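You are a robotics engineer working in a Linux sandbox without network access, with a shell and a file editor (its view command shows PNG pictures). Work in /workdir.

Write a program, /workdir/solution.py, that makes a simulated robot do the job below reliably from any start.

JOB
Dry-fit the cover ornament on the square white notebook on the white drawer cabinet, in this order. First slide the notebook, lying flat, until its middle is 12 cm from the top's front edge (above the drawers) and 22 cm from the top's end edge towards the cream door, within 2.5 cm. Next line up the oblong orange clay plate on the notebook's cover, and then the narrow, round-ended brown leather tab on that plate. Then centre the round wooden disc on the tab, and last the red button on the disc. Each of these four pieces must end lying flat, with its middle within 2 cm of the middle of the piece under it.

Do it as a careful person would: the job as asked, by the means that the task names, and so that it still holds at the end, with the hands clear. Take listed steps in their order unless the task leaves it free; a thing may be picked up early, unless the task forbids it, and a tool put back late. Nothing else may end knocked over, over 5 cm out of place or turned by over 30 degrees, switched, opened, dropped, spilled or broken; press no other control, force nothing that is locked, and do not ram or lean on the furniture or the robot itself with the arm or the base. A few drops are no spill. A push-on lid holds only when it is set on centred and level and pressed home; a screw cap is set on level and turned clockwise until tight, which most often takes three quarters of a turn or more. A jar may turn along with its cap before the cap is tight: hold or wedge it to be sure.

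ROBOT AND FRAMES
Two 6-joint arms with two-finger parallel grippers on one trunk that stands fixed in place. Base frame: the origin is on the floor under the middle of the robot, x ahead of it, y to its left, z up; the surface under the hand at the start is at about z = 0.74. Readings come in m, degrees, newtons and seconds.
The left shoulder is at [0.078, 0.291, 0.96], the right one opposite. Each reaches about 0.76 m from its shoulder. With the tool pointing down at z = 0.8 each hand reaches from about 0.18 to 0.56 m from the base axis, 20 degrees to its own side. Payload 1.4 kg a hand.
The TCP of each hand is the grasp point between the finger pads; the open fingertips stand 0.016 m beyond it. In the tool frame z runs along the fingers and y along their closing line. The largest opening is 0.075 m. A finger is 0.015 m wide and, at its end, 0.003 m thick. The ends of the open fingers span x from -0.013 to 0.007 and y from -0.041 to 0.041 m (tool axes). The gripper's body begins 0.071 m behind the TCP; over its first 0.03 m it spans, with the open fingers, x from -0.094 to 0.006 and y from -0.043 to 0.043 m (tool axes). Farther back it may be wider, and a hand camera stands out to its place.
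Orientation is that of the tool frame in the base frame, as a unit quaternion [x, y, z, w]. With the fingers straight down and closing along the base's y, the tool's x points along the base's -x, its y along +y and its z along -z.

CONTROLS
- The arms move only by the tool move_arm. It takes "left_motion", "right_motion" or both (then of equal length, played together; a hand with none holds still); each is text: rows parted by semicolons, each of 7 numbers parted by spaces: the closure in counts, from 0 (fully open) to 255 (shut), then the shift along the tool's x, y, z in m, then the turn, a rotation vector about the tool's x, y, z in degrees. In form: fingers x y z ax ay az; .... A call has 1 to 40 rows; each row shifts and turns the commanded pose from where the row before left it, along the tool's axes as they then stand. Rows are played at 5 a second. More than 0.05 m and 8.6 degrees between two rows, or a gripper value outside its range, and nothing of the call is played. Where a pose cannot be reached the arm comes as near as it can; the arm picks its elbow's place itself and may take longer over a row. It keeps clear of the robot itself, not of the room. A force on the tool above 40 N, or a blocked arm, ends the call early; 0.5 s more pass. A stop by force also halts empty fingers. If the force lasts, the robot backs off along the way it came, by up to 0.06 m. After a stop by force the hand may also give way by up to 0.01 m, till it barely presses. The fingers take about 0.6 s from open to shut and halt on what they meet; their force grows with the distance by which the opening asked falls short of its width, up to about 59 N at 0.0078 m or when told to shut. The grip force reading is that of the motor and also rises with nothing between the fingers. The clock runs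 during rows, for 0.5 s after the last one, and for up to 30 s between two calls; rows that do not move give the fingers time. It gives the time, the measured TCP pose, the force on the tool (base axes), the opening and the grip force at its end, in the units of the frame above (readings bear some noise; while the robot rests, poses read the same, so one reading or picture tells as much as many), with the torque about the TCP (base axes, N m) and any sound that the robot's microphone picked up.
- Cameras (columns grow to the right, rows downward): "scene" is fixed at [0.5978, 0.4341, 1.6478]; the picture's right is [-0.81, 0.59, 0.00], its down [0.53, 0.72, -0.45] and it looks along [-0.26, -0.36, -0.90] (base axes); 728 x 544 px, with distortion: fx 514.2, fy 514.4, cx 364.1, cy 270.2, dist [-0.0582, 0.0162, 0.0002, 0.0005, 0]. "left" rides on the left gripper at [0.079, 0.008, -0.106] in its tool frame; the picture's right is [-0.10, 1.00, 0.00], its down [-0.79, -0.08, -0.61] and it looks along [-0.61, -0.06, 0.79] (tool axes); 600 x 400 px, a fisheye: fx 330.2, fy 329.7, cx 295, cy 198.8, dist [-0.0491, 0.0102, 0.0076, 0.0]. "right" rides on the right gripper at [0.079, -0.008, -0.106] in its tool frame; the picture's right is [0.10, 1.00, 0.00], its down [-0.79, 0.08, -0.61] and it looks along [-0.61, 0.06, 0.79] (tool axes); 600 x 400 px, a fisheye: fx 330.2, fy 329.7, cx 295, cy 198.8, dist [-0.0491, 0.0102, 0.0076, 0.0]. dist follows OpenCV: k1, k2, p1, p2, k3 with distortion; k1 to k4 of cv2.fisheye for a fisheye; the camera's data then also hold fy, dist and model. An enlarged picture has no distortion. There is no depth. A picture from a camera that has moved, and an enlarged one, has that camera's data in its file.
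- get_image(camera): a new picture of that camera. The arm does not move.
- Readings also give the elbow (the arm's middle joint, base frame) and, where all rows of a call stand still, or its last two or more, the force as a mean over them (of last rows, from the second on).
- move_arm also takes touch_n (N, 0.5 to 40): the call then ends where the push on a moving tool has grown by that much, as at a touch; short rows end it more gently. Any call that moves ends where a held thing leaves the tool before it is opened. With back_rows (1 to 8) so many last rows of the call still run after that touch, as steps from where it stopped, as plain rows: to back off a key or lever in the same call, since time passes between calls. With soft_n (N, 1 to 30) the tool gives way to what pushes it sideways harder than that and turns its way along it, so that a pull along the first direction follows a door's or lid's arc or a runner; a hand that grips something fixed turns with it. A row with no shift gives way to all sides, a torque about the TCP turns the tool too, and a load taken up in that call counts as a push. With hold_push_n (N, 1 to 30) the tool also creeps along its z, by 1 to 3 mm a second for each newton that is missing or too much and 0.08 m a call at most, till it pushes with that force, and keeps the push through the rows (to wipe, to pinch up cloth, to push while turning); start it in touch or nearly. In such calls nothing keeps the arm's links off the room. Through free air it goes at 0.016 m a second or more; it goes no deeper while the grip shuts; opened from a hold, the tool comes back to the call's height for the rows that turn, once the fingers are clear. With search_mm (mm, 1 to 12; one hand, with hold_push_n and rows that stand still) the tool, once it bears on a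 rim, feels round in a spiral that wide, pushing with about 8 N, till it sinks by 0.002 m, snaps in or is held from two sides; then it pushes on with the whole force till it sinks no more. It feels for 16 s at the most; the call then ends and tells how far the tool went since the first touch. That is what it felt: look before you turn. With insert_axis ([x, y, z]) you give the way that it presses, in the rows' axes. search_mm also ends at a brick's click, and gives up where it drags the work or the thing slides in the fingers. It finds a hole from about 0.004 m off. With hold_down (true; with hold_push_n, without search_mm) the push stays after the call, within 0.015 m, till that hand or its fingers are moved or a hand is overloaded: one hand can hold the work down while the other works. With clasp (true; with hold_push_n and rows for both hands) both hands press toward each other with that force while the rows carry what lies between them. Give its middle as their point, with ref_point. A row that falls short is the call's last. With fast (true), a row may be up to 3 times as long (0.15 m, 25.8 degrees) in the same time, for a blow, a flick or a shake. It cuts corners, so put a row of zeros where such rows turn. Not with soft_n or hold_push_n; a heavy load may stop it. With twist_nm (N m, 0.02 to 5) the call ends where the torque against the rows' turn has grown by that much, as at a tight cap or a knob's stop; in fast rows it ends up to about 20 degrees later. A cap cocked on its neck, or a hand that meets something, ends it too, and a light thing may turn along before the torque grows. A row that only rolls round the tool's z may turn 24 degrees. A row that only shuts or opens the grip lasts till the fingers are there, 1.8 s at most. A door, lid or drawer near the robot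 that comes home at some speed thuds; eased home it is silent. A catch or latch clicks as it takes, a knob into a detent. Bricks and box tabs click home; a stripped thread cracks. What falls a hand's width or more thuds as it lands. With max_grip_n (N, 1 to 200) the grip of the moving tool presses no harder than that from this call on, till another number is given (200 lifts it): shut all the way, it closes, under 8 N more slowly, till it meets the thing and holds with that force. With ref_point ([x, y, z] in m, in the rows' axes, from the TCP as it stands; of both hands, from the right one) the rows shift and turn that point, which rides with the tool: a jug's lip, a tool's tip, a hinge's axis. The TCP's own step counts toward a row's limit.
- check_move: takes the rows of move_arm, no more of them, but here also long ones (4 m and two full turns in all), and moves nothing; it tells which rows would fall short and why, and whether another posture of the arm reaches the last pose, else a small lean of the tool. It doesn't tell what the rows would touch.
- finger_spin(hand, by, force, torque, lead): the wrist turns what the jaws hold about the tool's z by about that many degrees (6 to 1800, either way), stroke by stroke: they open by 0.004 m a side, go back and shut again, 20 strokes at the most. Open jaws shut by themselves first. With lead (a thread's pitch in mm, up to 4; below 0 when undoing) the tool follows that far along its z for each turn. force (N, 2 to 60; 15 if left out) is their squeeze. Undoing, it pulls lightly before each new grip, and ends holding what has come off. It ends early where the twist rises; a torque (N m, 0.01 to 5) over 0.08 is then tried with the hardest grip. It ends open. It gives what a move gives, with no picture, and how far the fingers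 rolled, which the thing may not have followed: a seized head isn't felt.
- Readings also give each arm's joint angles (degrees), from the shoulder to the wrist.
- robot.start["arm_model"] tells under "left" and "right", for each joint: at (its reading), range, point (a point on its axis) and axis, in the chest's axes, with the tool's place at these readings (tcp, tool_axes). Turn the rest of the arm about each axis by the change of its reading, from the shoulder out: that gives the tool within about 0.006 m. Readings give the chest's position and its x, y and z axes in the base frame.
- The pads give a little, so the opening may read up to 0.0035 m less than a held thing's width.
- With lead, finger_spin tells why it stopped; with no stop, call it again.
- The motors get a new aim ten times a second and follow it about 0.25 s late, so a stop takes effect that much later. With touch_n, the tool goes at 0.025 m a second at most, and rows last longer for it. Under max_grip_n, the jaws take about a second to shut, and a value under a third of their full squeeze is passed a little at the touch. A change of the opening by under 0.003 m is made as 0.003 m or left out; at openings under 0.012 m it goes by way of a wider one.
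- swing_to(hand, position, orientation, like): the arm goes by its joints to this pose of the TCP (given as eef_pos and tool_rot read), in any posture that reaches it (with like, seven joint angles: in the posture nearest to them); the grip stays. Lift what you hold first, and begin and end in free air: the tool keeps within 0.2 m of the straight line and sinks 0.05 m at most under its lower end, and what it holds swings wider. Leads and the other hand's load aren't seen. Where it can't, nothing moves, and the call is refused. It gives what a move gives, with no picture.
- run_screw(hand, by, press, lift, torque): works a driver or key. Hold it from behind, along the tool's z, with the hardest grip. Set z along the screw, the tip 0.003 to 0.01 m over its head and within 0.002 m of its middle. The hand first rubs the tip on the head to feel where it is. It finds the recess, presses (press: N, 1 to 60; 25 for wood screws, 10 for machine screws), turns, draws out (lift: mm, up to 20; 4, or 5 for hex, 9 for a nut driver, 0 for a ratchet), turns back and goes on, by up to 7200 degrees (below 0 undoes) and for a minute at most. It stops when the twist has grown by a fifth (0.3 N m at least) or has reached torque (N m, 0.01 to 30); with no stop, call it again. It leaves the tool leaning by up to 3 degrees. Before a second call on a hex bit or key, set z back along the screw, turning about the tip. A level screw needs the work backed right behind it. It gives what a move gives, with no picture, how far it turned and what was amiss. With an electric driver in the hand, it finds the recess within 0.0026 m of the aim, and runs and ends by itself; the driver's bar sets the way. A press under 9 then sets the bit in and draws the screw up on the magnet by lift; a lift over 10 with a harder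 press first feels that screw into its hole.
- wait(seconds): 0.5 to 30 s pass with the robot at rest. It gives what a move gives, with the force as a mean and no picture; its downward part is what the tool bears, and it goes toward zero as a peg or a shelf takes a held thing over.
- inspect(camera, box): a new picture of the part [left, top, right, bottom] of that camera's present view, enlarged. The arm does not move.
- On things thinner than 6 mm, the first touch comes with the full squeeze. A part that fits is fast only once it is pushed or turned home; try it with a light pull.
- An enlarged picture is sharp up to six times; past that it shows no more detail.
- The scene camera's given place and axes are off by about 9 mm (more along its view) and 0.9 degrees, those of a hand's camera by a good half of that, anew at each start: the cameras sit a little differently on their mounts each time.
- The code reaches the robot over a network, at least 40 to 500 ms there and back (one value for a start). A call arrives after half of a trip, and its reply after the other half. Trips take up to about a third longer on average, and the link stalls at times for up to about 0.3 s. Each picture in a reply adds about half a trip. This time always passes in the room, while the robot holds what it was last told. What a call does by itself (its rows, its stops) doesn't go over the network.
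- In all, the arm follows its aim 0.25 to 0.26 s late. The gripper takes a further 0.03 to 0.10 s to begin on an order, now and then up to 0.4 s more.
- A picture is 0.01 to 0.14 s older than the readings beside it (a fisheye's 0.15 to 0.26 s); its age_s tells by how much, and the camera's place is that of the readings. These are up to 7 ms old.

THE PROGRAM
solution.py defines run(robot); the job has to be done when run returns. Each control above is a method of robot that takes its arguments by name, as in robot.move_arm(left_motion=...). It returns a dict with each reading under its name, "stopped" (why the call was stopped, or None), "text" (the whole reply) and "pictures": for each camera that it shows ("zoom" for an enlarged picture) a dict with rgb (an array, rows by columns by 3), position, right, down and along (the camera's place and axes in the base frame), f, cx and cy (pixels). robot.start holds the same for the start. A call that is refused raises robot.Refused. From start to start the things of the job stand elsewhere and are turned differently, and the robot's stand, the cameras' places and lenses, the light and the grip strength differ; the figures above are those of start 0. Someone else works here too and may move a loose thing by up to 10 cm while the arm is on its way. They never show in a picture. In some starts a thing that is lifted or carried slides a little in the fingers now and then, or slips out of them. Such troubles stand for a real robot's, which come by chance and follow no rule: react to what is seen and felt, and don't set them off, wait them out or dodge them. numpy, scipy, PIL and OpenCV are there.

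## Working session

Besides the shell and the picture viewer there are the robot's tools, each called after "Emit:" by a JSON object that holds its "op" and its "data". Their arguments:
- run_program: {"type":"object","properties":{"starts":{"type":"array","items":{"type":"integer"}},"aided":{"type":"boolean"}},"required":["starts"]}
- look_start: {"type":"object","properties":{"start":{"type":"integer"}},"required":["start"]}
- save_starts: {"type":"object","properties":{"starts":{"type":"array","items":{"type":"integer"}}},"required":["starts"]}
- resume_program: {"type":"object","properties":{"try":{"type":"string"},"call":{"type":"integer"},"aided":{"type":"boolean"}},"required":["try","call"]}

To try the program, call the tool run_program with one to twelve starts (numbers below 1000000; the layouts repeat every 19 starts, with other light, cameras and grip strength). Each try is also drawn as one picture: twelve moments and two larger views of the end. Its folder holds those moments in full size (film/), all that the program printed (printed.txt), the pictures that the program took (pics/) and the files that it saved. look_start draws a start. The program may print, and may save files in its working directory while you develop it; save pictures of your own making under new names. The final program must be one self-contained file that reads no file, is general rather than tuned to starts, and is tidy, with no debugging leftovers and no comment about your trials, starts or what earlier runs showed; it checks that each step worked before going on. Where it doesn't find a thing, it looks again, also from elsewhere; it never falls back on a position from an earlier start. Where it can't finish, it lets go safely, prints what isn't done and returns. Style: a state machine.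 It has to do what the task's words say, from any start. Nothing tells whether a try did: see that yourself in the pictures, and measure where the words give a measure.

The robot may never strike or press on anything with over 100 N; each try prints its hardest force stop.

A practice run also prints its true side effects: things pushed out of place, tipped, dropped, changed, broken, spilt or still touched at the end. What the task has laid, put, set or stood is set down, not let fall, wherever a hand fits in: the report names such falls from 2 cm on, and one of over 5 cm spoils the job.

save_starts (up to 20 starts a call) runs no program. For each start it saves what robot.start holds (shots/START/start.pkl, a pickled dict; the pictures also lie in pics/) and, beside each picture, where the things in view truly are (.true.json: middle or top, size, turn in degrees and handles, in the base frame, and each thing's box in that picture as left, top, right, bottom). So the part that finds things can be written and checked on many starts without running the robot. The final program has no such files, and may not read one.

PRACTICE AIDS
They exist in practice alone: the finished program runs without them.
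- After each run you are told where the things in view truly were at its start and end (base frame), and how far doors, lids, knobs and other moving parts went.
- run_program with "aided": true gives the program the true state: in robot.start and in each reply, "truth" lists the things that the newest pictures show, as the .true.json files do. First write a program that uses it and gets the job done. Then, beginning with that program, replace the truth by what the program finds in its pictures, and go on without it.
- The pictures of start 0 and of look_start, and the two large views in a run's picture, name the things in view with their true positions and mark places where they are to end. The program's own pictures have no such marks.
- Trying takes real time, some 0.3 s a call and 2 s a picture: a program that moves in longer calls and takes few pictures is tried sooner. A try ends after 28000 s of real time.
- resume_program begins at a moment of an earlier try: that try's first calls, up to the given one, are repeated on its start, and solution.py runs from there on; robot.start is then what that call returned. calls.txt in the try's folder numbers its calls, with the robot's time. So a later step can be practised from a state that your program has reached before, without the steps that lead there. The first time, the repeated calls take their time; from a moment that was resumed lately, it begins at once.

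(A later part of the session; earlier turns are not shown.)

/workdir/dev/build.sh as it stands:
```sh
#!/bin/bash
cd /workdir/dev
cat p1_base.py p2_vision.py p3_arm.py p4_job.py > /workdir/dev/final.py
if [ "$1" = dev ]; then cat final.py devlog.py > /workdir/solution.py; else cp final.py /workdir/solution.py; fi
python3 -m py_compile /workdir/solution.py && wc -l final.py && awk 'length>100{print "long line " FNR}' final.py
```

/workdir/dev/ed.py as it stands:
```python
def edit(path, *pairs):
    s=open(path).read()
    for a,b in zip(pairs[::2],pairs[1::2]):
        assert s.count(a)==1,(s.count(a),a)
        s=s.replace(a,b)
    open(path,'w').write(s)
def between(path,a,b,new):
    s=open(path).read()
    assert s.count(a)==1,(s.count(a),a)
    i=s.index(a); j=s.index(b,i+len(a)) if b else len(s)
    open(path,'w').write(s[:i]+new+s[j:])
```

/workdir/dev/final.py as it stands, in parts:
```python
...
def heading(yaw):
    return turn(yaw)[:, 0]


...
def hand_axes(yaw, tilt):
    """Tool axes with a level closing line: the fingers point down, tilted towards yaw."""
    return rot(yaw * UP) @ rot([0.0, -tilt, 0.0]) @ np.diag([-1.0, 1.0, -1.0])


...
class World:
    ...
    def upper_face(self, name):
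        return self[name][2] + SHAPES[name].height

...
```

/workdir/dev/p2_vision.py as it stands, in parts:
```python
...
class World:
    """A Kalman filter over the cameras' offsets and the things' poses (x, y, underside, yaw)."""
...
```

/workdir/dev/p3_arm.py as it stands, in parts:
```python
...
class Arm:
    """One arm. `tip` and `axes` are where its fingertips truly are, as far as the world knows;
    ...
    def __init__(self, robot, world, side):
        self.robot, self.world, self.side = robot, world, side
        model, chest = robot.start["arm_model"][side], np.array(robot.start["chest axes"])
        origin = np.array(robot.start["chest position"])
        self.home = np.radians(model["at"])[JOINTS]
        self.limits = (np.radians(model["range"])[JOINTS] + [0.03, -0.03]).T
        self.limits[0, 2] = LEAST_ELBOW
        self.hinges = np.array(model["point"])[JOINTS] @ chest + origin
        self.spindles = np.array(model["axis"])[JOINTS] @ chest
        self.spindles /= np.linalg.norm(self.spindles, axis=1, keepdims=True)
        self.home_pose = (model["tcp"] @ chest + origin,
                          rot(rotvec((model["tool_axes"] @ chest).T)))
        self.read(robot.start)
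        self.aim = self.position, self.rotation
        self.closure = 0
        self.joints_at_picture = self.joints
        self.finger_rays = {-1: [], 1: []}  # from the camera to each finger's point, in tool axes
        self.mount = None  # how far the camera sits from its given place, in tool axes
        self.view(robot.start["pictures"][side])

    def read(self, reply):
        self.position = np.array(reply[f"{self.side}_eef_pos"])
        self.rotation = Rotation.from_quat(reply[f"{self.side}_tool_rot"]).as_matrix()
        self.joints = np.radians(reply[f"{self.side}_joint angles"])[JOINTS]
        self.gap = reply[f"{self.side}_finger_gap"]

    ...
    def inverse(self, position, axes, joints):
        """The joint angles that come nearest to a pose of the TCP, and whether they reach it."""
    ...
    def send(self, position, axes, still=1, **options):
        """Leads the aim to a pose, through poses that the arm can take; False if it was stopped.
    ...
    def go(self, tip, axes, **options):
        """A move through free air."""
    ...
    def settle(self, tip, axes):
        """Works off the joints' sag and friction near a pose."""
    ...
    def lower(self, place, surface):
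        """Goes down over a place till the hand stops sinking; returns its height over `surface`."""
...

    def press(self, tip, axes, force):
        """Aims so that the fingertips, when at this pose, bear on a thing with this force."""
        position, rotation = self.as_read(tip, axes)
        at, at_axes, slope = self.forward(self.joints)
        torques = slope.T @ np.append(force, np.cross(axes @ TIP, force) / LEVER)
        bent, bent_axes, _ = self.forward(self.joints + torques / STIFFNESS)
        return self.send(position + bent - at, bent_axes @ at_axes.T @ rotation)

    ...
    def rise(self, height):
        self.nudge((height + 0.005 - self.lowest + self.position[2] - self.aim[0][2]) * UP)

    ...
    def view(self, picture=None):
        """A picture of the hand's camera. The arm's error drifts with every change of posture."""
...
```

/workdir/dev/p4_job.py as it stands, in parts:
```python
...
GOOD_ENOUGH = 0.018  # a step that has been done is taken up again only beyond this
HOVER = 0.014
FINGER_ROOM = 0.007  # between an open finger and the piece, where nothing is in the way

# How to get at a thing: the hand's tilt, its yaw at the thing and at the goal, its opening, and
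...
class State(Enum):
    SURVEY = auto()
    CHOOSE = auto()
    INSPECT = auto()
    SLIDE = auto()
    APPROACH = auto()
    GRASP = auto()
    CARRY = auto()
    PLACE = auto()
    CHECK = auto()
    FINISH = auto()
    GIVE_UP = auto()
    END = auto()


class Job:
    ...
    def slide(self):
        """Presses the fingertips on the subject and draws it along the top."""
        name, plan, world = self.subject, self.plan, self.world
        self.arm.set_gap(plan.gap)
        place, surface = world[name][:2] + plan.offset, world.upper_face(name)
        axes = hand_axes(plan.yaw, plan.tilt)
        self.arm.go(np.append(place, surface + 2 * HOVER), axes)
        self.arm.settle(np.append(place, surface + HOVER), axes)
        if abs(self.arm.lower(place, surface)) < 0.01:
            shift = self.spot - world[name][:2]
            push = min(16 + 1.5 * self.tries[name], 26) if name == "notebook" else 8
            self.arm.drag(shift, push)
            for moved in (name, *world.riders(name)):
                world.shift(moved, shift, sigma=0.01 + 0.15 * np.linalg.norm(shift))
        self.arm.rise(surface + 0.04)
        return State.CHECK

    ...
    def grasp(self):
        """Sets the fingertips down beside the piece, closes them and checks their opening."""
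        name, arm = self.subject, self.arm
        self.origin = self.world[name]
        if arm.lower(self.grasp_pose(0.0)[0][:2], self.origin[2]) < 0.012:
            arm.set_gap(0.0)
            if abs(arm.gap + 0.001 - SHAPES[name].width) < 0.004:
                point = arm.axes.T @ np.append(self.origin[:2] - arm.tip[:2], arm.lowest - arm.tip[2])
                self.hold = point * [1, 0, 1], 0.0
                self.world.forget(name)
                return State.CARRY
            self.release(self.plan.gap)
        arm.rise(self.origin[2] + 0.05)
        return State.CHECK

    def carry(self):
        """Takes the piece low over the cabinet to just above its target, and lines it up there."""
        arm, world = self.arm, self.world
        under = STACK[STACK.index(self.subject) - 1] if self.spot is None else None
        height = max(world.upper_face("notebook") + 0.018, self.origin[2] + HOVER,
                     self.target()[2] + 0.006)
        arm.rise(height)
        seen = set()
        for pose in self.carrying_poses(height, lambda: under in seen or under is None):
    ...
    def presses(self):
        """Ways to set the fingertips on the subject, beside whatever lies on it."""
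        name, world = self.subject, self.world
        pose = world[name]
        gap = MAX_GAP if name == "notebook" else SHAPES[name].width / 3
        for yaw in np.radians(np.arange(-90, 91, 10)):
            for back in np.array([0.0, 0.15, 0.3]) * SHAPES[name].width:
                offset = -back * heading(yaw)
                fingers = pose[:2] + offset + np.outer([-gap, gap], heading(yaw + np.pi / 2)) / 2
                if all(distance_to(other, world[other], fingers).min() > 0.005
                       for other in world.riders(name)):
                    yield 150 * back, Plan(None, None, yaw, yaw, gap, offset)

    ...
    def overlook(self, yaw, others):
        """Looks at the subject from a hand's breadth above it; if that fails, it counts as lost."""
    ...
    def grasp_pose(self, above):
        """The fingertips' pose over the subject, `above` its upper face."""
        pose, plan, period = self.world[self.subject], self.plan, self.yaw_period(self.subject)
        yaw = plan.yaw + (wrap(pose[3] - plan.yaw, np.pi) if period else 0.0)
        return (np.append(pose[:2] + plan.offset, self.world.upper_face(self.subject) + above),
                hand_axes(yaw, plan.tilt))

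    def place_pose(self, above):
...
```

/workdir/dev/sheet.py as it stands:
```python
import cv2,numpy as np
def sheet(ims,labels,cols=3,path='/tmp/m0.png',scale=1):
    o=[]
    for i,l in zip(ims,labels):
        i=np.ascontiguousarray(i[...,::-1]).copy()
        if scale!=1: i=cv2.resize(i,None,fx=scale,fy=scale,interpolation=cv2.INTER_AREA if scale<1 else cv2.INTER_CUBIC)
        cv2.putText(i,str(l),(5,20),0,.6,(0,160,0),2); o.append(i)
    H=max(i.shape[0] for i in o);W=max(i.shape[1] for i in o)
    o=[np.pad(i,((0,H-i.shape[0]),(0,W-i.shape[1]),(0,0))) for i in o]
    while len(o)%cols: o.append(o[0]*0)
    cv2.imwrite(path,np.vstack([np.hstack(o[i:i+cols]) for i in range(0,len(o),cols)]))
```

```bash
cd /workdir/runs; f=$(ls -d 014*)/t.txt; head -36 $f; grep depth $f
```

```text
    f [ -0.  -0. -17.] err [-1.4  0.2 -2.1] [ 0.9 -0.  -0.1] tip [462.1  38.9 759.8] F [2.1, -1.2, 15.3]
    f [ -4.2   0.4 -17. ] err [15.8 -1.5 -2.6] [-0.6 -2.7 -0.4] tip [457.9  39.1 759.3] F [2.5, 3.3, 15.7]
    f [ -6.2   0.5 -17. ] err [17.6 -1.3 -3.1] [-0.9 -3.2 -0.4] tip [455.6  39.6 758.8] F [6.8, 1.5, 16.5]
    f [ -8.4   0.7 -17. ] err [-4.7  0.7 -2.9] [ 1.3  0.8 -1.1] tip [430.9  41.8 759. ] F [8.1, -1.6, 16.8]
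    f [ -7.5   0.6 -17. ] err [15.3 -2.3 -3.3] [-0.2 -2.2 -0.6] tip [426.3  40.9 758.6] F [8.9, -0.2, 15.1]
    f [ -9.4   0.9 -17. ] err [-10.4   3.   -2.5] [ 1.8  1.7 -1.4] tip [396.   46.6 759.4] F [7.9, -0.2, 16.2]
    f [ -8.    0.5 -17. ] err [ 1.6 -0.4 -2.5] [ 1.  -0.2 -0.7] tip [384.9  45.2 759.4] F [8.9, -0.5, 16.3]
    f [ -0.  -0. -17.] err [ 0.9 -1.   0.7] [ 0.9 -0.4 -0.2] tip [390.9  43.8 760.1] F [-1.0, 0.3, 16.5]
    f [0. 0. 0.] err [ 0.4 -0.5  1.2] [ 0.7 -0.5 -0.2] tip [391.2  43.2 761.3] F [0.3, 0.7, 0.9]
depth 17 tilt 0 F0 0 want [-70.   6.] bear [0. 0.] finger [-72.2   4.5] notebook [-60.   6.]
    f [ -0.  -0. -17.] err [-1.2  0.5 -1.5] [ 1.   0.1 -0.1] tip [402.9  45.2 758.7] F [-2.4, 1.6, 15.9]
    f [  3.6   2.2 -17. ] err [-12.   -5.2  -1.2] [ 1.4  0.8 -0. ] tip [408.6  49.5 759. ] F [-9.0, -3.0, 15.9]
    f [  5.2   2.9 -17. ] err [-0.6  0.3 -1.9] [ 1.5 -0.7  0.2] tip [426.   58.6 758.3] F [-7.7, 0.2, 14.8]
    f [  5.6   3.1 -17. ] err [ 0.7 -0.9 -1.9] [ 1.4 -1.   0.3] tip [444.2  67.5 758.3] F [-8.9, -1.1, 15.1]
    f [  5.2   3.  -17. ] err [-1.5 -3.1 -1.9] [ 1.3 -0.7  0.3] tip [459.2  75.6 758.3] F [-8.8, -2.2, 15.1]
    f [  5.7   3.5 -17. ] err [ 2.1 -1.5 -2.3] [ 1.3 -0.9  0.5] tip [477.5  86.  757.9] F [-8.7, -1.9, 14.2]
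    f [  5.1   3.4 -17. ] err [ 0.6 -1.7 -2.4] [ 1.3 -0.8  0.5] tip [494.   96.6 757.8] F [-7.6, -1.5, 15.1]
    f [  5.4   3.8 -17. ] err [ 2.1 -0.4 -2.5] [ 1.1 -0.9  0.5] tip [512.4 108.1 757.7] F [-9.3, -1.5, 14.3]
    f [ -0.  -0. -17.] err [ 1.5 -1.1 -0.1] [ 0.7 -0.4  0.1] tip [509.5 104.4 757.6] F [0.2, -0.6, 17.4]
    f [0. 0. 0.] err [ 1.  -1.   1.9] [ 0.8 -0.2  0.1] tip [510.6 103.4 759.5] F [2.4, -0.8, 4.0]
depth 17 tilt 10 F0 0 want [100.  60.] bear [0. 0.] finger [106.5  58.6] notebook [86. 47.]
    f [ -0.  -0. -17.] err [-1.8  0.5 -1.7] [ 1.   0.2 -0.1] tip [488.9  91.5 758. ] F [-0.9, 0.4, 16.5]
    f [ -3.8  -1.9 -17. ] err [12.5  7.  -2.2] [ 0.3 -1.3  0.1] tip [484.   88.6 757.5] F [6.2, 5.9, 15.2]
    f [ -5.4  -2.7 -17. ] err [ 8.8  2.  -2.3] [ 0.3 -1.  -0.2] tip [475.2  81.1 757.4] F [7.1, 3.7, 15.5]
    f [ -6.7  -3.1 -17. ] err [ 4.  -1.5 -3.3] [ 0.5 -0.5 -0.8] tip [460.3  72.7 756.4] F [9.0, 3.6, 17.6]
    f [ -7.4  -3.1 -17. ] err [ 0.9 -2.3 -3.2] [ 0.6 -0.2 -1.7] tip [441.8  64.4 756.5] F [8.1, 2.0, 16.0]
    f [ -7.2  -2.7 -17. ] err [ 5.3 -0.3 -3.1] [ 0.7 -0.5 -1.3] tip [428.1  57.5 756.6] F [8.8, 2.6, 17.1]
    f [ -8.   -2.9 -17. ] err [ 0.5 -1.6 -2.6] [ 1.  -0.1 -1.8] tip [409.5  49.4 757.1] F [7.3, 2.4, 16.2]
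    f [ -7.7  -2.5 -17. ] err [ 1.9  0.8 -2.3] [ 1.1 -0.1 -1.8] tip [392.7  43.  757.4] F [7.9, 1.8, 16.1]
    f [ -8.3  -2.8 -17. ] err [ 0.9  0.7 -2.2] [ 0.9 -0.  -1.9] tip [386.4  40.3 757.5] F [8.8, 2.7, 14.5]
    f [ -0.  -0. -17.] err [ 2.4 -2.5  0.6] [ 0.7 -1.  -1.2] tip [393.4  40.  758.1] F [-2.1, 0.4, 17.0]
    f [0. 0. 0.] err [ 0.9 -1.9  1.7] [ 0.5 -0.9 -0.5] tip [394.2  38.1 759.8] F [-4.1, 3.3, 1.0]
depth 17 tilt 10 F0 0 want [-96. -47.] bear [0. 0.] finger [-96.5 -53. ] notebook [-65. -33.]
    f [ -0.  -0. -17.] err [-1.3  1.4 -2.1] [ 1.4  0.1 -0.3] tip [423.8  60.1 756.7] F [0.3, -0.8, 15.9]
    f [  3.7   2.1 -17. ] err [-14.5  -5.2  -1.3] [ 1.6  1.6 -0.5] tip [427.5  63.4 757.5] F [-7.7, -4.0, 16.1]
    f [  5.5   2.9 -17. ] err [ 0.3  2.3 -2.1] [ 1.9 -0.6  0.1] tip [446.5  73.3 756.7] F [-8.4, 0.5, 15.1]
depth 17 tilt 0 F0 0 want [-70.   6.] bear [0. 0.] finger [-72.2   4.5] notebook [-60.   6.]
depth 17 tilt 10 F0 0 want [100.  60.] bear [0. 0.] finger [106.5  58.6] notebook [86. 47.]
depth 17 tilt 10 F0 0 want [-96. -47.] bear [0. 0.] finger [-96.5 -53. ] notebook [-65. -33.]
depth 17 tilt 20 F0 0 want [79. 46.] bear [0. 0.] finger [87.2 47.1] notebook [65. 35.]
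depth 17 tilt 20 F0 0 want [-96. -49.] bear [0. 0.] finger [-96.5 -56.6] notebook [-79. -47.]
depth 22 tilt 10 F0 0 want [93. 58.] bear [0. 0.] finger [105.5  58.4] notebook [86. 48.]
depth 22 tilt 10 F0 0 want [-103.  -50.] bear [0. 0.] finger [-103.3  -57.8] notebook [-89. -50.]
depth 13 tilt 0 F0 0 want [96. 60.] bear [0. 0.] finger [98.8 57.4] notebook [53. 35.]
depth 13 tilt 0 F0 0 want [-67. -35.] bear [0. 0.] finger [-68.2 -37.8] notebook [-45. -20.]
```

```bash
cd /workdir/dev; cat > /tmp/e.py <<'EOF'
import sys; sys.path.insert(0,'/workdir/dev')
from ed import *
between('p3_arm.py','    def strain(self):','    def press','') if 'def strain' in open('p3_arm.py').read() else None
edit('p3_arm.py',
'''        self.view(robot.start["pictures"][side])
''','''        self.lead = 0.0  # how far ahead of a piece's middle the fingers have learnt to aim
        self.view(robot.start["pictures"][side])
''')
edit('p4_job.py',
'yield 150 * back,','yield 500 * back,',
'''            push = min(16 + 1.5 * self.tries[name], 26) if name == "notebook" else 8
''','''            shift *= min(1.0, STROKE / np.linalg.norm(shift))
            push = min(19 + 1.5 * self.tries[name], 28) if name == "notebook" else 8
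''',
'HOVER = 0.014\n','HOVER = 0.014\nSTROKE = 0.11  # the longest slide between two looks\n',
'''    GRASP = auto()
''','''    GRASP = auto()
    MISSED = auto()
''',
'''        arm.rise(self.origin[2] + 0.05)
        return State.CHECK
''','''        arm.rise(self.origin[2] + 0.05)
        return State.MISSED

    def missed(self):
        """Looks at a piece that wasn't caught. It is squeezed out on the side where its middle was."""
        if self.overlook(self.arm.yaw, self.done):
            escape = (self.world[self.subject] - self.origin)[:2] @ heading(self.plan.yaw)
            if 0.004 < abs(escape) < 0.04:
                self.arm.lead += 0.003 * np.sign(escape)
        return State.CHOOSE
''',
'''        return (np.append(pose[:2] + plan.offset, self.world.upper_face(self.subject) + above),
                hand_axes(yaw, plan.tilt))
''','''        place = pose[:2] + plan.offset + plan.arm.lead * heading(yaw)
        return (np.append(place, self.world.upper_face(self.subject) + above),
                hand_axes(yaw, plan.tilt))
''')
EOF
python3 /tmp/e.py && ./build.sh dev | head -1; grep -n "strain\|bear(" p*.py
```

```text
1336 final.py
```

Emit:
{"op": "run_program", "data": {"starts": [5,6], "aided": true}}

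```text
start 5: the program ran to its end; ended at 675 s after 355 calls; force stops 0; side effects: none; picture: runs/015_start5/film.png
truly, at the start (base frame, m): notebook middle [0.53, 0.14, 0.75], turned 180.0 degrees; side cabinet top top [0.512, -0.1, 0.74], turned -90.0 degrees; polymer clay slab middle [0.434, -0.088, 0.744], turned 180.0 degrees; stiff leather tab middle [0.352, -0.186, 0.741], turned 180.0 degrees; wooden magnet blank middle [0.584, -0.149, 0.744], turned 29.0 degrees; coat button middle [0.452, 0.264, 0.742], turned 41.0 degrees; typewriter q key middle [0.423, -0.267, 0.778], slid to -0.0 (shut 0.0, open 0.003); typewriter a key middle [0.408, -0.267, 0.772], slid to -0.0 (shut 0.0, open 0.003); typewriter z key middle [0.389, -0.273, 0.766], slid to -0.0 (shut 0.0, open 0.003); typewriter w key middle [0.419, -0.278, 0.778], slid to -0.0 (shut 0.0, open 0.003); typewriter s key middle [0.403, -0.279, 0.772], slid to -0.0 (shut 0.0, open 0.003); typewriter e key middle [0.414, -0.29, 0.778], slid to -0.0 (shut 0.0, open 0.003); typewriter x key middle [0.385, -0.285, 0.766], slid to -0.0 (shut 0.0, open 0.003); typewriter d key middle [0.398, -0.291, 0.772], slid to -0.0 (shut 0.0, open 0.003); typewriter r key middle [0.409, -0.302, 0.778], slid to -0.0 (shut 0.0, open 0.003); typewriter c key middle [0.38, -0.297, 0.766], slid to -0.0 (shut 0.0, open 0.003)
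truly, at the end (base frame, m): notebook middle [0.414, 0.058, 0.75], turned 177.0 degrees; side cabinet top top [0.512, -0.1, 0.74], turned -90.0 degrees; polymer clay slab middle [0.411, 0.057, 0.764], turned 177.0 degrees; stiff leather tab middle [0.407, 0.054, 0.769], turned 178.0 degrees; wooden magnet blank middle [0.407, 0.054, 0.774], turned 29.0 degrees; coat button middle [0.404, 0.056, 0.781], turned 64.0 degrees; typewriter m key middle [0.361, -0.345, 0.766], slid to -0.0 (shut 0.0, open 0.003); typewriter n key middle [0.365, -0.333, 0.766], slid to -0.0 (shut 0.0, open 0.003); typewriter space bar middle [0.363, -0.304, 0.762], slid to -0.0 (shut 0.0, open 0.003); typewriter b key middle [0.37, -0.321, 0.766], slid to -0.0 (shut 0.0, open 0.003); typewriter k key middle [0.374, -0.35, 0.772], slid to -0.0 (shut 0.0, open 0.003); typewriter j key middle [0.379, -0.338, 0.772], slid to -0.0 (shut 0.0, open 0.003); typewriter v key middle [0.375, -0.309, 0.766], slid to -0.0 (shut 0.0, open 0.003); typewriter l key middle [0.369, -0.362, 0.772], slid to -0.0 (shut 0.0, open 0.003); typewriter h key middle [0.384, -0.326, 0.772], slid to -0.0 (shut 0.0, open 0.003); typewriter g key middle [0.388, -0.314, 0.772], slid to -0.0 (shut 0.0, open 0.003)
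truly, parts that move: typewriter q key slides from 0 (shut) to 3 (open) mm: -0 at the start, -0 to -0 on the way, -0 at the end; typewriter a key slides from 0 (shut) to 3 (open) mm: -0 at the start, -0 to -0 on the way, -0 at the end; typewriter z key slides from 0 (shut) to 3 (open) mm: -0 at the start, -0 to -0 on the way, -0 at the end; typewriter w key slides from 0 (shut) to 3 (open) mm: -0 at the start, -0 to -0 on the way, -0 at the end; typewriter s key slides from 0 (shut) to 3 (open) mm: -0 at the start, -0 to -0 on the way, -0 at the end; typewriter e key slides from 0 (shut) to 3 (open) mm: -0 at the start, -0 to -0 on the way, -0 at the end; typewriter x key slides from 0 (shut) to 3 (open) mm: -0 at the start, -0 to -0 on the way, -0 at the end; typewriter d key slides from 0 (shut) to 3 (open) mm: -0 at the start, -0 to -0 on the way, -0 at the end
Done: the notebook is in its place, with plate, tab, disc and button stacked on it.
sur sli:not sli:not app:pla pla app:pla pla app:tab pla app:dis app:dis pla app:but pla fin | calls 355 looks 49

start 6: the program ran to its end; ended at 543 s after 255 calls; force stops 0; side effects: none; picture: runs/015_start6/film.png
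truly, at the start (base frame, m): notebook middle [0.58, 0.09, 0.75], turned 180.0 degrees; side cabinet top top [0.562, -0.15, 0.74], turned -90.0 degrees; polymer clay slab middle [0.448, -0.111, 0.744], turned 180.0 degrees; stiff leather tab middle [0.498, -0.218, 0.741], turned 180.0 degrees; wooden magnet blank middle [0.597, -0.18, 0.744], turned -102.0 degrees; coat button middle [0.377, 0.142, 0.742], turned 159.0 degrees; typewriter z key middle [0.439, -0.323, 0.766], slid to -0.0 (shut 0.0, open 0.003); typewriter a key middle [0.458, -0.317, 0.772], slid to -0.0 (shut 0.0, open 0.003); typewriter q key middle [0.473, -0.317, 0.778], slid to -0.0 (shut 0.0, open 0.003); typewriter s key middle [0.453, -0.329, 0.772], slid to -0.0 (shut 0.0, open 0.003); typewriter x key middle [0.435, -0.335, 0.766], slid to -0.0 (shut 0.0, open 0.003); typewriter w key middle [0.469, -0.328, 0.778], slid to -0.0 (shut 0.0, open 0.003); typewriter d key middle [0.448, -0.341, 0.772], slid to -0.0 (shut 0.0, open 0.003); typewriter c key middle [0.43, -0.347, 0.766], slid to -0.0 (shut 0.0, open 0.003); typewriter e key middle [0.464, -0.34, 0.778], slid to -0.0 (shut 0.0, open 0.003); typewriter space bar middle [0.413, -0.354, 0.762], slid to -0.0 (shut 0.0, open 0.003)
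truly, at the end (base frame, m): notebook middle [0.56, 0.09, 0.75], turned -180.0 degrees; side cabinet top top [0.562, -0.15, 0.74], turned -90.0 degrees; polymer clay slab middle [0.448, -0.111, 0.744], turned 180.0 degrees; stiff leather tab middle [0.498, -0.218, 0.741], turned 180.0 degrees; wooden magnet blank middle [0.597, -0.18, 0.744], turned -102.0 degrees; coat button middle [0.377, 0.142, 0.742], turned 159.0 degrees; typewriter space bar middle [0.413, -0.354, 0.762], slid to -0.0 (shut 0.0, open 0.003); typewriter b key middle [0.42, -0.371, 0.766], slid to -0.0 (shut 0.0, open 0.003); typewriter n key middle [0.415, -0.383, 0.766], slid to -0.0 (shut 0.0, open 0.003); typewriter v key middle [0.425, -0.359, 0.766], slid to -0.0 (shut 0.0, open 0.003); typewriter m key middle [0.411, -0.395, 0.766], slid to -0.0 (shut 0.0, open 0.003); typewriter c key middle [0.43, -0.347, 0.766], slid to -0.0 (shut 0.0, open 0.003); typewriter x key middle [0.435, -0.335, 0.766], slid to -0.0 (shut 0.0, open 0.003); typewriter h key middle [0.434, -0.376, 0.772], slid to -0.0 (shut 0.0, open 0.003); typewriter j key middle [0.429, -0.388, 0.772], slid to -0.0 (shut 0.0, open 0.003); typewriter g key middle [0.438, -0.365, 0.772], slid to -0.0 (shut 0.0, open 0.003)
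truly, parts that move: typewriter z key slides from 0 (shut) to 3 (open) mm: -0 at the start, -0 to -0 on the way, -0 at the end; typewriter a key slides from 0 (shut) to 3 (open) mm: -0 at the start, -0 to -0 on the way, -0 at the end; typewriter q key slides from 0 (shut) to 3 (open) mm: -0 at the start, -0 to -0 on the way, -0 at the end; typewriter s key slides from 0 (shut) to 3 (open) mm: -0 at the start, -0 to -0 on the way, -0 at the end; typewriter x key slides from 0 (shut) to 3 (open) mm: -0 at the start, -0 to -0 on the way, -0 at the end; typewriter w key slides from 0 (shut) to 3 (open) mm: -0 at the start, -0 to -0 on the way, -0 at the end; typewriter d key slides from 0 (shut) to 3 (open) mm: -0 at the start, -0 to -0 on the way, -0 at the end; typewriter c key slides from 0 (shut) to 3 (open) mm: -0 at the start, -0 to -0 on the way, -0 at the end
stopped: stopped in row 9 (left hand): the arm was blocked (hand on something outside); t
stopped: stopped in row 10 (left hand): the arm was blocked (hand on something outside); 
stopped: stopped in row 10 (left hand): the arm was blocked (hand on something outside); 
stopped: stopped in row 10 (left hand): the arm was blocked (hand on something outside); 
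stopped: stopped in row 15 (left hand): the arm was blocked (hand on something outside); 
stopped: stopped in row 10 (left hand): the arm was blocked (hand on something outside); 
stopped: stopped in row 15 (left hand): the arm was blocked (hand on something outside); 
stopped: stopped in row 15 (left hand): the arm was blocked (hand on something outside); 
stopped: stopped in row 18 (left hand): the arm was blocked (hand on something outside); 
stopped: stopped in row 15 (left hand): the arm was blocked (hand on something outside); 
stopped: stopped in row 16 (left hand): the arm was blocked (hand on something outside); 
stopped: stopped in row 18 (left hand): the arm was blocked (hand on something outside); 
stopped: stopped in row 15 (left hand): the arm was blocked (hand on something outside); 
stopped: stopped in row 15 (left hand): the arm was blocked (hand on something outside); 
stopped: stopped in row 17 (left hand): the arm was blocked (hand on something outside); 
stopped: stopped in row 10 (left hand): the arm was blocked (hand on something outside); 
Not done: notebook, plate, tab, disc, button not in place.
sur sli:not sli:not sli:not sli:not sli:not sli:not sli:not sli:not sli:not giv | calls 255 looks 30
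```

```bash
cd /workdir/runs; grep -n -E "STATE slide|drag|STOPPED|lower<slide" 015_start6/dev.txt | head -32 | cut -c1-330; echo; grep -E "STATE|LOOK" 015_start5/dev.txt | sed -n '12,75p' | cut -c1-200
```

```text
16:STATE slide notebook spot [466.9  12.1] left tilt 25 yaw -30->-30 gap 75 off [-0.  0.]
20:     mv 19 l nudge<lower<slide tip [581.1  89.9 770.9] lag [ 1.  -1.6  7.1] [-0.8 -0.1 -0.2] gap 75.0 F [-0.7, 0.5, 1.4]
21:     mv 20 l nudge<lower<slide tip [581.   89.7 767.6] lag [ 0.9 -1.8  7.6] [-0.8 -0.1 -0.2] gap 75.0 F [-2.5, 1.7, 1.2]
22:     mv 21 l nudge<lower<slide tip [581.3  89.4 765.1] lag [ 1.2 -2.1  8.1] [-0.9 -0.1 -0.3] gap 75.0 F [-1.0, 1.1, 1.0]
23:     mv 22 l nudge<lower<slide tip [580.4  90.  762. ] lag [ 0.4 -1.5  8. ] [-0.8  0.1 -0.2] gap 75.0 F [-2.9, 2.1, 1.2]
24:     mv 23 l nudge<lower<slide tip [580.5  89.8 761.8] lag [ 0.5 -1.7 10.8] [-0.8  0.1 -0.2] gap 75.0 F [-5.3, 1.5, 2.4]
25:     mv 24 l nudge<lower<slide tip [582.2  88.8 761.8] lag [ 2.1 -2.7 13.8] [-0.9 -0.4 -0.3] gap 75.0 F [-2.7, 1.0, 3.8]
26:     mv 25 l press<drag<slide tip [577.7  90.6 758.7] lag [ 69.  -27.9  77.9] [ -6.2 -15.5   0. ] gap 75.0 F [0.4, 0.3, 18.6]
27:   STOPPED stopped in row 9 (left hand): the arm was blocked (hand on something outside); the commanded pose is now the measured one
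28:     mv 26 l press<drag<slide tip [581.7  81.5 762.1] lag [0. 0. 0.] [0. 0. 0.] gap 74.8 F [5.6, -1.9, 0.7]
29:     mv 27 l press<drag<slide tip [570.4  87.5 758.5] lag [ 64.4 -30.7  79.8] [ -6.3 -15.3  -0.2] gap 74.8 F [1.7, -2.4, 18.5]
30:     mv 28 l press<drag<slide tip [573.8  85.2 761.8] lag [ 3.2 -2.2  3.2] [-0.7 -0.7 -0.4] gap 75.0 F [1.6, -1.9, 0.4]
44:STATE slide notebook spot [466.6  12.5] left tilt 25 yaw -30->-30 gap 75 off [-0.  0.]
48:     mv 45 l nudge<lower<slide tip [579.3  89.5 772.2] lag [ 4.9  0.3 15.9] [-1.  -1.5 -0.2] gap 75.0 F [0.6, -0.2, 2.1]
49:     mv 46 l nudge<lower<slide tip [578.8  89.8 766.2] lag [ 4.5  0.5 14.3] [-1.  -1.4 -0.2] gap 75.0 F [-2.4, 1.1, 1.8]
50:     mv 47 l nudge<lower<slide tip [578.7  89.6 764.3] lag [ 4.4  0.3 15.4] [-0.9 -1.3 -0.4] gap 75.0 F [-1.8, 1.1, 1.8]
51:     mv 48 l nudge<lower<slide tip [579.   89.5 762.3] lag [ 4.7  0.2 16.4] [-1.  -1.4 -0.2] gap 75.0 F [-0.3, 1.2, 2.6]
52:     mv 49 l nudge<lower<slide tip [578.9  89.5 762.1] lag [ 4.6  0.2 19.2] [-1.  -1.4 -0.2] gap 75.0 F [4.9, -0.1, 4.6]
53:     mv 50 l nudge<lower<slide tip [578.9  89.3 762. ] lag [ 4.6 -0.  22.1] [-1.  -1.4 -0.2] gap 75.0 F [1.4, 1.4, 4.7]
54:     mv 51 l press<drag<slide tip [574.7  91.9 758.8] lag [ 74.6 -28.9  81.6] [ -6.9 -16.7   0. ] gap 74.8 F [-1.9, 0.9, 16.8]
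55:   STOPPED stopped in row 10 (left hand): the arm was blocked (hand on something outside); the commanded pose is now the measured one
56:     mv 52 l press<drag<slide tip [579.1  83.  762.5] lag [0. 0. 0.] [0. 0. 0.] gap 74.8 F [4.7, -2.0, 1.0]
57:     mv 53 l press<drag<slide tip [566.1  90.3 757.5] lag [ 68.5 -31.9  82.3] [ -6.8 -16.3  -0.2] gap 74.8 F [0.6, -1.3, 18.6]
58:     mv 54 l press<drag<slide tip [570.4  86.5 761.7] lag [ 4.2 -3.5  4.1] [-0.8 -0.7 -0.1] gap 75.0 F [4.6, -1.9, 0.7]
72:STATE slide notebook spot [466.3  13. ] left tilt 25 yaw -30->-30 gap 75 off [-0.  0.]
77:     mv 72 l nudge<lower<slide tip [576.8  90.3 772.9] lag [ 3.4 -0.5 14.6] [-0.5 -0.7 -0.4] gap 75.0 F [-1.1, 0.4, 1.9]
78:     mv 73 l nudge<lower<slide tip [576.9  90.8 766.6] lag [ 3.5 -0.  12.9] [-0.5 -0.6 -0.3] gap 75.0 F [3.9, -2.7, 0.9]
79:     mv 74 l nudge<lower<slide tip [577.   89.8 765.1] lag [ 3.5 -1.  14.4] [-0.5 -0.8 -0.4] gap 75.0 F [0.2, 0.2, 1.5]
80:     mv 75 l nudge<lower<slide tip [577.   89.7 762.6] lag [ 3.6 -1.1 14.9] [-0.5 -0.7 -0.4] gap 75.0 F [-0.9, 1.1, 1.2]
81:     mv 76 l nudge<lower<slide tip [577.3  89.2 761.6] lag [ 3.8 -1.6 16.9] [-0.6 -0.9 -0.4] gap 75.0 F [1.7, 0.0, 3.7]
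82:     mv 77 l nudge<lower<slide tip [577.3  88.9 761.6] lag [ 3.8 -1.9 19.9] [-0.6 -0.9 -0.4] gap 75.0 F [3.9, -1.2, 3.8]
83:     mv 78 l press<drag<slide tip [572.4  91.1 758.1] lag [ 80.  -32.   85.8] [ -7.3 -17.7   0. ] gap 74.8 F [0.6, 0.3, 19.1]

STATE check notebook spot [414.9  55.9] left tilt 10 yaw -30->-30 gap 75 off [-0.  0.]
  LOOK 6 call 46 left 0.3s not81[-2,-5,-0d] pla29[-2,-4,-0d] dis60[-3,-4] cor38[2,-4,-0d] | drop [] missed [] off [ 1.3  3.9 -3.2] [1.8 3.4 3.5] 
  LOOK 7 call 49 left 0.3s not79[-2,-4,-1d] tab26[-2,-3,-0d] dis59[-4,-5] but36[1,-5] cor21[3,-4,-0d] | drop [] missed [] off [-2.3  1.2 -1.3] [0.7 3.3 3.3] 
STATE choose notebook spot [414.9  55.9] left tilt 10 yaw -30->-30 gap 75 off [-0.  0.]
STATE inspect notebook spot [416.  55.] left tilt 0 yaw -30->-30 gap 75 off [-0.  0.]
  LOOK 8 call 53 left 0.3s not84[-1,-4,-1d] pla50[-2,-5,-1d] tab54[-3,-3,-1d] but20[2,-4] cor21[5,-3,-1d] | drop [] missed [] off [ 0.2  6.5 -1.7] [0.6 3.1 3.1] 
STATE choose notebook spot [416.  55.] left tilt 0 yaw -30->-30 gap 75 off [-0.  0.]
STATE slide notebook spot [416.7  55.3] left tilt 0 yaw -30->-30 gap 75 off [-0.  0.]
STATE check notebook spot [416.7  55.3] left tilt 0 yaw -30->-30 gap 75 off [-0.  0.]
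  LOOK 9 call 73 left 0.3s not77[-1,-4,-1d] pla37[-3,-4,-1d] dis60[-4,-6] cor39[5,-3,-1d] | drop [] missed [] off [ 2.5  4.6 -3.3] [1.7 3.6 2.9] 
  LOOK 10 call 76 left 0.3s not95[-0,-4,-1d] tab26[-3,-3,-1d] dis59[-5,-7] but36[4,-5] cor24[6,-3,-1d] | drop [] missed [] off [-0.5  1.8 -1.5] [0.6 3.2 2.6] 
STATE choose notebook spot [416.7  55.3] left tilt 0 yaw -30->-30 gap 75 off [-0.  0.]
STATE inspect plate spot None right tilt 15 yaw -1->-4 gap 63 off [0. 0.]
  LOOK 11 call 81 right 0.3s not93[-1,-4,-1d] pla70[-3,-5,-1d] tab30[-3,-3,-1d] dis46[-5,-7] but36[3,-5] | drop [] missed [] off [-2.6 -8.9 -3.7] [ 2.1  3.  -2.1] 
STATE choose plate spot None right tilt 15 yaw -1->-4 gap 63 off [0. 0.]
STATE approach plate spot None right tilt 15 yaw -1->-4 gap 63 off [0. 0.]
  LOOK 12 call 86 right 0.2s not48[-1,-4,-1d] pla70[-3,-5,-1d] dis28[-5,-6] | drop [] missed [] off [-3.5 -9.5 -2.9] [ 2.2  3.  -1.9] 
STATE grasp plate spot None right tilt 15 yaw -1->-4 gap 63 off [0. 0.]
STATE carry plate spot None right tilt 15 yaw -1->-4 gap 63 off [0. 0.]
  LOOK 13 call 99 right 0.2s tab17[-4,-3,-1d] | drop [] missed [] off [-3.2 -9.8 -2.2] [ 1.6  2.8 -1.7] hold [ 1.1 -0.1  1.2] -0
  LOOK 14 call 103 right 0.2s dis59[-5,-5] but36[0,-4] | drop [] missed [] off [  1.1 -12.4  -5.8] [ 1.   3.8 -2.1] hold [0.8 0.1 1.7] -0
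  LOOK 15 call 106 right 0.2s dis60[-5,-5] but36[0,-4] | drop [] missed [] off [  1.2 -13.2  -6. ] [ 1.   4.1 -2. ] hold [0.8 0.1 1.7] -0
STATE carry plate spot [430.8 -92.6] right tilt 15 yaw -1->-1 gap 63 off [0. 0.]
  LOOK 16 call 110 right 0.2s dis34[-5,-5] | drop [] missed [] off [  1.6 -12.5  -6.4] [ 1.5  4.  -1.5] hold [ 0.5 -0.2  1.9] -0
  LOOK 17 call 114 right 0.2s  | drop [] missed [] off [  1.6 -12.5  -6.4] [ 1.5  4.  -1.5] hold [ 0.5 -0.2  1.9] -0
  LOOK 18 call 119 right 0.2s tab17[-3,-3,-0d] | drop [] missed [] off [  0.1 -12.5  -7.9] [ 2.2  3.2 -1.7] hold [ 1.  -0.1  1.7] -0
STATE place plate spot [430.8 -92.6] right tilt 15 yaw -1->-1 gap 63 off [0. 0.]
STATE check plate spot [430.8 -92.6] right tilt 15 yaw -1->-1 gap 63 off [0. 0.]
  LOOK 19 call 140 right 0.5s not94*[2,-4,-0d] pla70[3,-4,-0d] tab31[2,-3,-0d] dis45[-0,-4] but36[4,-3] | drop [] missed [] off [  2.  -10.3  -5. ] [ 2.3  2.8 -1.3] 
STATE choose plate spot [430.8 -92.6] right tilt 15 yaw -1->-1 gap 63 off [0. 0.]
STATE inspect plate spot None right tilt 15 yaw -0->-3 gap 63 off [0. 0.]
  LOOK 20 call 143 right 0.3s not93[2,-4,-0d] pla68[2,-4,-0d] tab37[2,-3,-0d] dis55[-0,-4] but36[4,-3] | drop [] missed [] off [  1.7 -10.2  -4.7] [ 2.3  2.9 -1.4] 
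STATE choose plate spot None right tilt 15 yaw -0->-3 gap 63 off [0. 0.]
STATE approach plate spot None right tilt 15 yaw -0->-3 gap 63 off [0. 0.]
  LOOK 21 call 148 right 0.2s not49[2,-4,0d] pla70[2,-4,-0d] tab19[2,-3,-0d] dis29[-1,-4] | drop [] missed [] off [ 0.9 -9.3 -3.7] [ 2.4  2.8 -1.2] 
STATE grasp plate spot None right tilt 15 yaw -0->-3 gap 63 off [0. 0.]
STATE carry plate spot None right tilt 15 yaw -0->-3 gap 63 off [0. 0.]
  LOOK 22 call 161 right 0.2s not37[2,-4,0d] tab18[2,-3,-0d] | drop [] missed [] off [  2.2 -11.4  -4.1] [ 1.4  2.8 -1.6] hold [ 0.2 -0.1  1.7] -0
  LOOK 23 call 165 right 0.2s dis60[-1,-3] but36[3,-2] | drop [] missed [] off [  3.8 -12.6  -5.5] [ 1.2  3.8 -1.6] hold [-0.  -0.1  2.1] -0
  LOOK 24 call 170 right 0.2s not56[2,-4,0d] dis53[-1,-3] but36[3,-3] | drop [] missed [] off [  4.  -14.5  -6.1] [ 1.3  3.6 -1.4] hold [0.  0.1 2.4] -0
STATE place plate spot None right tilt 15 yaw -0->-3 gap 63 off [0. 0.]
STATE check plate spot None right tilt 15 yaw -0->-3 gap 63 off [0. 0.]
  LOOK 25 call 187 right 0.2s not89[2,-3,0d] pla70[2,-4,1d] tab49[3,-2,-0d] but36[4,-2] | drop [] missed [] off [  4.1 -13.1  -6.1] [ 1.2  3.5 -1.3] 
STATE choose plate spot None right tilt 15 yaw -0->-3 gap 63 off [0. 0.]
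STATE inspect tab spot None right tilt 15 yaw -0->-2 gap 46 off [0. 0.]
  LOOK 26 call 192 right 0.3s pla70[2,-4,1d] tab54[3,-3,0d] dis59[1,-3] but36[3,-2] | drop ['notebook'] missed [] off [ 2.4 -5.6 -4.6] [ 2.6  2.4 -0.4] 
STATE choose tab spot None right tilt 15 yaw -0->-2 gap 46 off [0. 0.]
STATE approach tab spot None right tilt 15 yaw 0->-2 gap 46 off [-0.  0.]
  LOOK 27 call 197 right 0.2s not57[2,-3,0d] pla52[2,-4,1d] tab52[3,-3,0d] dis60[0,-3] | drop [] missed [] off [ 2.4 -5.3 -2.7] [ 3.   2.5 -0.5] 
STATE grasp tab spot None right tilt 15 yaw 0->-2 gap 46 off [-0.  0.]
STATE carry tab spot None right tilt 15 yaw 0->-2 gap 46 off [-0.  0.]
  LOOK 28 call 209 right 0.2s not42[1,-3,0d] pla70[2,-4,1d] dis30[0,-2] | drop [] missed [] off [  4.  -13.7  -3.8] [ 2.   3.8 -0.7] hold [ 0.7 -0.1  0.1] -0
  LOOK 29 call 213 right 0.7s pla40[2,-4,1d] dis58[0,-2] but36[2,-2] | drop [] missed [] off [  4.3 -13.8  -6. ] [ 1.4  3.6 -1.1] hold [ 0.7 -0.1  0.1] -0
  LOOK 30 call 218 right 0.7s pla43[2,-4,1d] dis59[0,-2] but36[2,-2] | drop [] missed [] off [  3.7 -13.3  -6.7] [ 1.4  3.4 -1. ] hold [ 0.7 -0.1  0.1] -0
STATE place tab spot None right tilt 15 yaw 0->-2 gap 46 off [-0.  0.]
STATE check tab spot None right tilt 15 yaw 0->-2 gap 46 off [-0.  0.]
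  LOOK 31 call 234 right 0.3s not87[2,-3,0d] pla49[3,-4,1d] tab52[2,-3,-0d] but36[2,-2] | drop [] missed [] off [  4.2 -12.5  -6.7] [ 1.1  3.5 -1.1] 
STATE choose tab spot None right tilt 15 yaw 0->-2 gap 46 off [-0.  0.]
STATE inspect disc spot None right tilt 20 yaw 45->45 gap 65 off [-0.  0.]
  LOOK 32 call 239 right 0.3s tab49[3,-3,-0d] dis60[0,-2] but23[3,-2] | drop ['notebook'] missed [] off [ 2.1 -3.1 -4.1] [ 2.6  2.8 -0.5] 
STATE choose disc spot None right tilt 20 yaw 45->45 gap 65 off [-0.  0.]
STATE approach disc spot None right tilt 20 yaw 45->45 gap 65 off [-0.  0.]
  LOOK 33 call 245 right 0.4s not32[2,-2,0d] dis53*[2,2] but33[3,-2] | drop [] missed [] off [ 3.1 -3.5 -5.2] [ 2.5  2.8 -0.8] 
STATE choose disc spot None right tilt 20 yaw 45->45 gap 65 off [-0.  0.]
```

```bash
cd /workdir/dev; python3 lk.py 015_start5:13,14,15,22,23,24
```

```text
(no output)
```

View /tmp/m0.png

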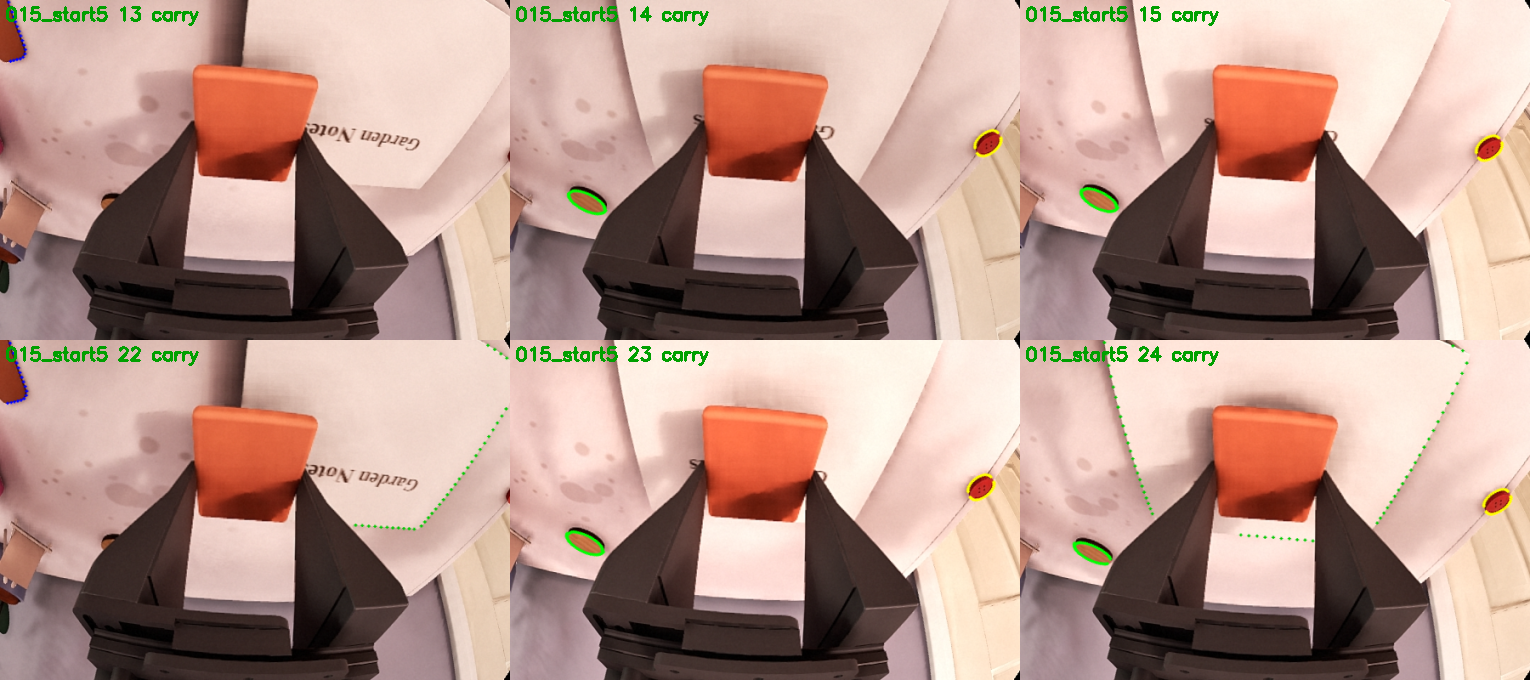

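```bash
cd /workdir/dev; cat > t_block.py <<'EOF'

np.set_printoptions(precision=1, suppress=True, linewidth=200)
def run(robot):
    w=World()
    Arm.view=lambda s,p=None: None
    robot.start['pictures']=dict(left=None)
    a=Arm(robot,w,'left'); f=open('t.txt','w')
    def ramp_(pl,tilt,force,label):
        ax=hand_axes(np.radians(-30),np.radians(tilt))
        a.go(np.append(pl,.80),ax); a.settle(np.append(pl,.78),ax); a.lower(pl,.76); t0,ax=a.tip,a.axes; out=[]
        for k in np.arange(.55,1.7,.07):
            ok=a.press(t0,ax,k*np.array(force))
            if not ok: break
            q=a.inverse(*a.aim,a.joints)[0]; q0=a.inverse(a.position,a.rotation,a.joints)[0]
            out.append((k*np.array(force),(a.position-a.aim[0])*1000,round(np.linalg.norm(a.position-a.aim[0])*1000),np.degrees(q-q0),(a.tip-t0)*1000))
        print(label,'stopped' if not ok else 'not stopped',file=f)
        for o in out[-2:]: print('   ',*o,file=f,flush=True)
        a.press(a.tip,ax,np.zeros(3)); a.rise(.81)
    a.aim=a.position,a.rotation
    a.send(*a.aim)
    a.rise(.81)
    ramp_(np.array([.58,.09]),25,[0,0,-22],'far down')
    ramp_(np.array([.525,.12]),5,[0,0,-22],'near down')
    ramp_(np.array([.525,.12]),5,[-6,2,-20],'near pull')
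    ramp_(np.array([.56,.10]),20,[-6,2,-20],'far pull')
EOF
cat p1_base.py p2_vision.py p3_arm.py t_block.py > ../solution.py
```

```text
(no output)
```

Emit:
{"op": "resume_program", "data": {"try": "015_start6", "call": 26, "aided": false}}

```text
start 6: the program ran to its end; ended at 207 s after 101 calls; force stops 0; side effects: none; picture: runs/016_start6/film.png
truly, at the start (base frame, m): notebook middle [0.58, 0.09, 0.75], turned 180.0 degrees; side cabinet top top [0.562, -0.15, 0.74], turned -90.0 degrees; polymer clay slab middle [0.448, -0.111, 0.744], turned 180.0 degrees; stiff leather tab middle [0.498, -0.218, 0.741], turned 180.0 degrees; wooden magnet blank middle [0.597, -0.18, 0.744], turned -102.0 degrees; coat button middle [0.377, 0.142, 0.742], turned 159.0 degrees; typewriter z key middle [0.439, -0.323, 0.766], slid to -0.0 (shut 0.0, open 0.003); typewriter a key middle [0.458, -0.317, 0.772], slid to -0.0 (shut 0.0, open 0.003); typewriter q key middle [0.473, -0.317, 0.778], slid to -0.0 (shut 0.0, open 0.003); typewriter s key middle [0.453, -0.329, 0.772], slid to -0.0 (shut 0.0, open 0.003); typewriter x key middle [0.435, -0.335, 0.766], slid to -0.0 (shut 0.0, open 0.003); typewriter w key middle [0.469, -0.328, 0.778], slid to -0.0 (shut 0.0, open 0.003); typewriter d key middle [0.448, -0.341, 0.772], slid to -0.0 (shut 0.0, open 0.003); typewriter c key middle [0.43, -0.347, 0.766], slid to -0.0 (shut 0.0, open 0.003); typewriter e key middle [0.464, -0.34, 0.778], slid to -0.0 (shut 0.0, open 0.003); typewriter space bar middle [0.413, -0.354, 0.762], slid to -0.0 (shut 0.0, open 0.003)
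truly, at the end (base frame, m): notebook middle [0.577, 0.09, 0.75], turned -180.0 degrees; side cabinet top top [0.562, -0.15, 0.74], turned -90.0 degrees; polymer clay slab middle [0.448, -0.111, 0.744], turned 180.0 degrees; stiff leather tab middle [0.498, -0.218, 0.741], turned 180.0 degrees; wooden magnet blank middle [0.597, -0.18, 0.744], turned -102.0 degrees; coat button middle [0.377, 0.142, 0.742], turned 159.0 degrees; typewriter space bar middle [0.413, -0.354, 0.762], slid to -0.0 (shut 0.0, open 0.003); washi drawer middle [0.506, 0.032, 0.61], slid to 0.0 (shut 0.0, open 0.3); typewriter b key middle [0.42, -0.371, 0.766], slid to -0.0 (shut 0.0, open 0.003); typewriter n key middle [0.415, -0.383, 0.766], slid to -0.0 (shut 0.0, open 0.003); typewriter v key middle [0.425, -0.359, 0.766], slid to -0.0 (shut 0.0, open 0.003); typewriter m key middle [0.411, -0.395, 0.766], slid to -0.0 (shut 0.0, open 0.003); typewriter c key middle [0.43, -0.347, 0.766], slid to -0.0 (shut 0.0, open 0.003); typewriter x key middle [0.435, -0.335, 0.766], slid to -0.0 (shut 0.0, open 0.003); typewriter h key middle [0.434, -0.376, 0.772], slid to -0.0 (shut 0.0, open 0.003); typewriter j key middle [0.429, -0.388, 0.772], slid to -0.0 (shut 0.0, open 0.003)
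truly, parts that move: typewriter z key slides from 0 (shut) to 3 (open) mm: -0 at the start, -0 to -0 on the way, -0 at the end; typewriter a key slides from 0 (shut) to 3 (open) mm: -0 at the start, -0 to -0 on the way, -0 at the end; typewriter q key slides from 0 (shut) to 3 (open) mm: -0 at the start, -0 to -0 on the way, -0 at the end; typewriter s key slides from 0 (shut) to 3 (open) mm: -0 at the start, -0 to -0 on the way, -0 at the end; typewriter x key slides from 0 (shut) to 3 (open) mm: -0 at the start, -0 to -0 on the way, -0 at the end; typewriter w key slides from 0 (shut) to 3 (open) mm: -0 at the start, -0 to -0 on the way, -0 at the end; typewriter d key slides from 0 (shut) to 3 (open) mm: -0 at the start, -0 to -0 on the way, -0 at the end; typewriter c key slides from 0 (shut) to 3 (open) mm: -0 at the start, -0 to -0 on the way, -0 at the end
```

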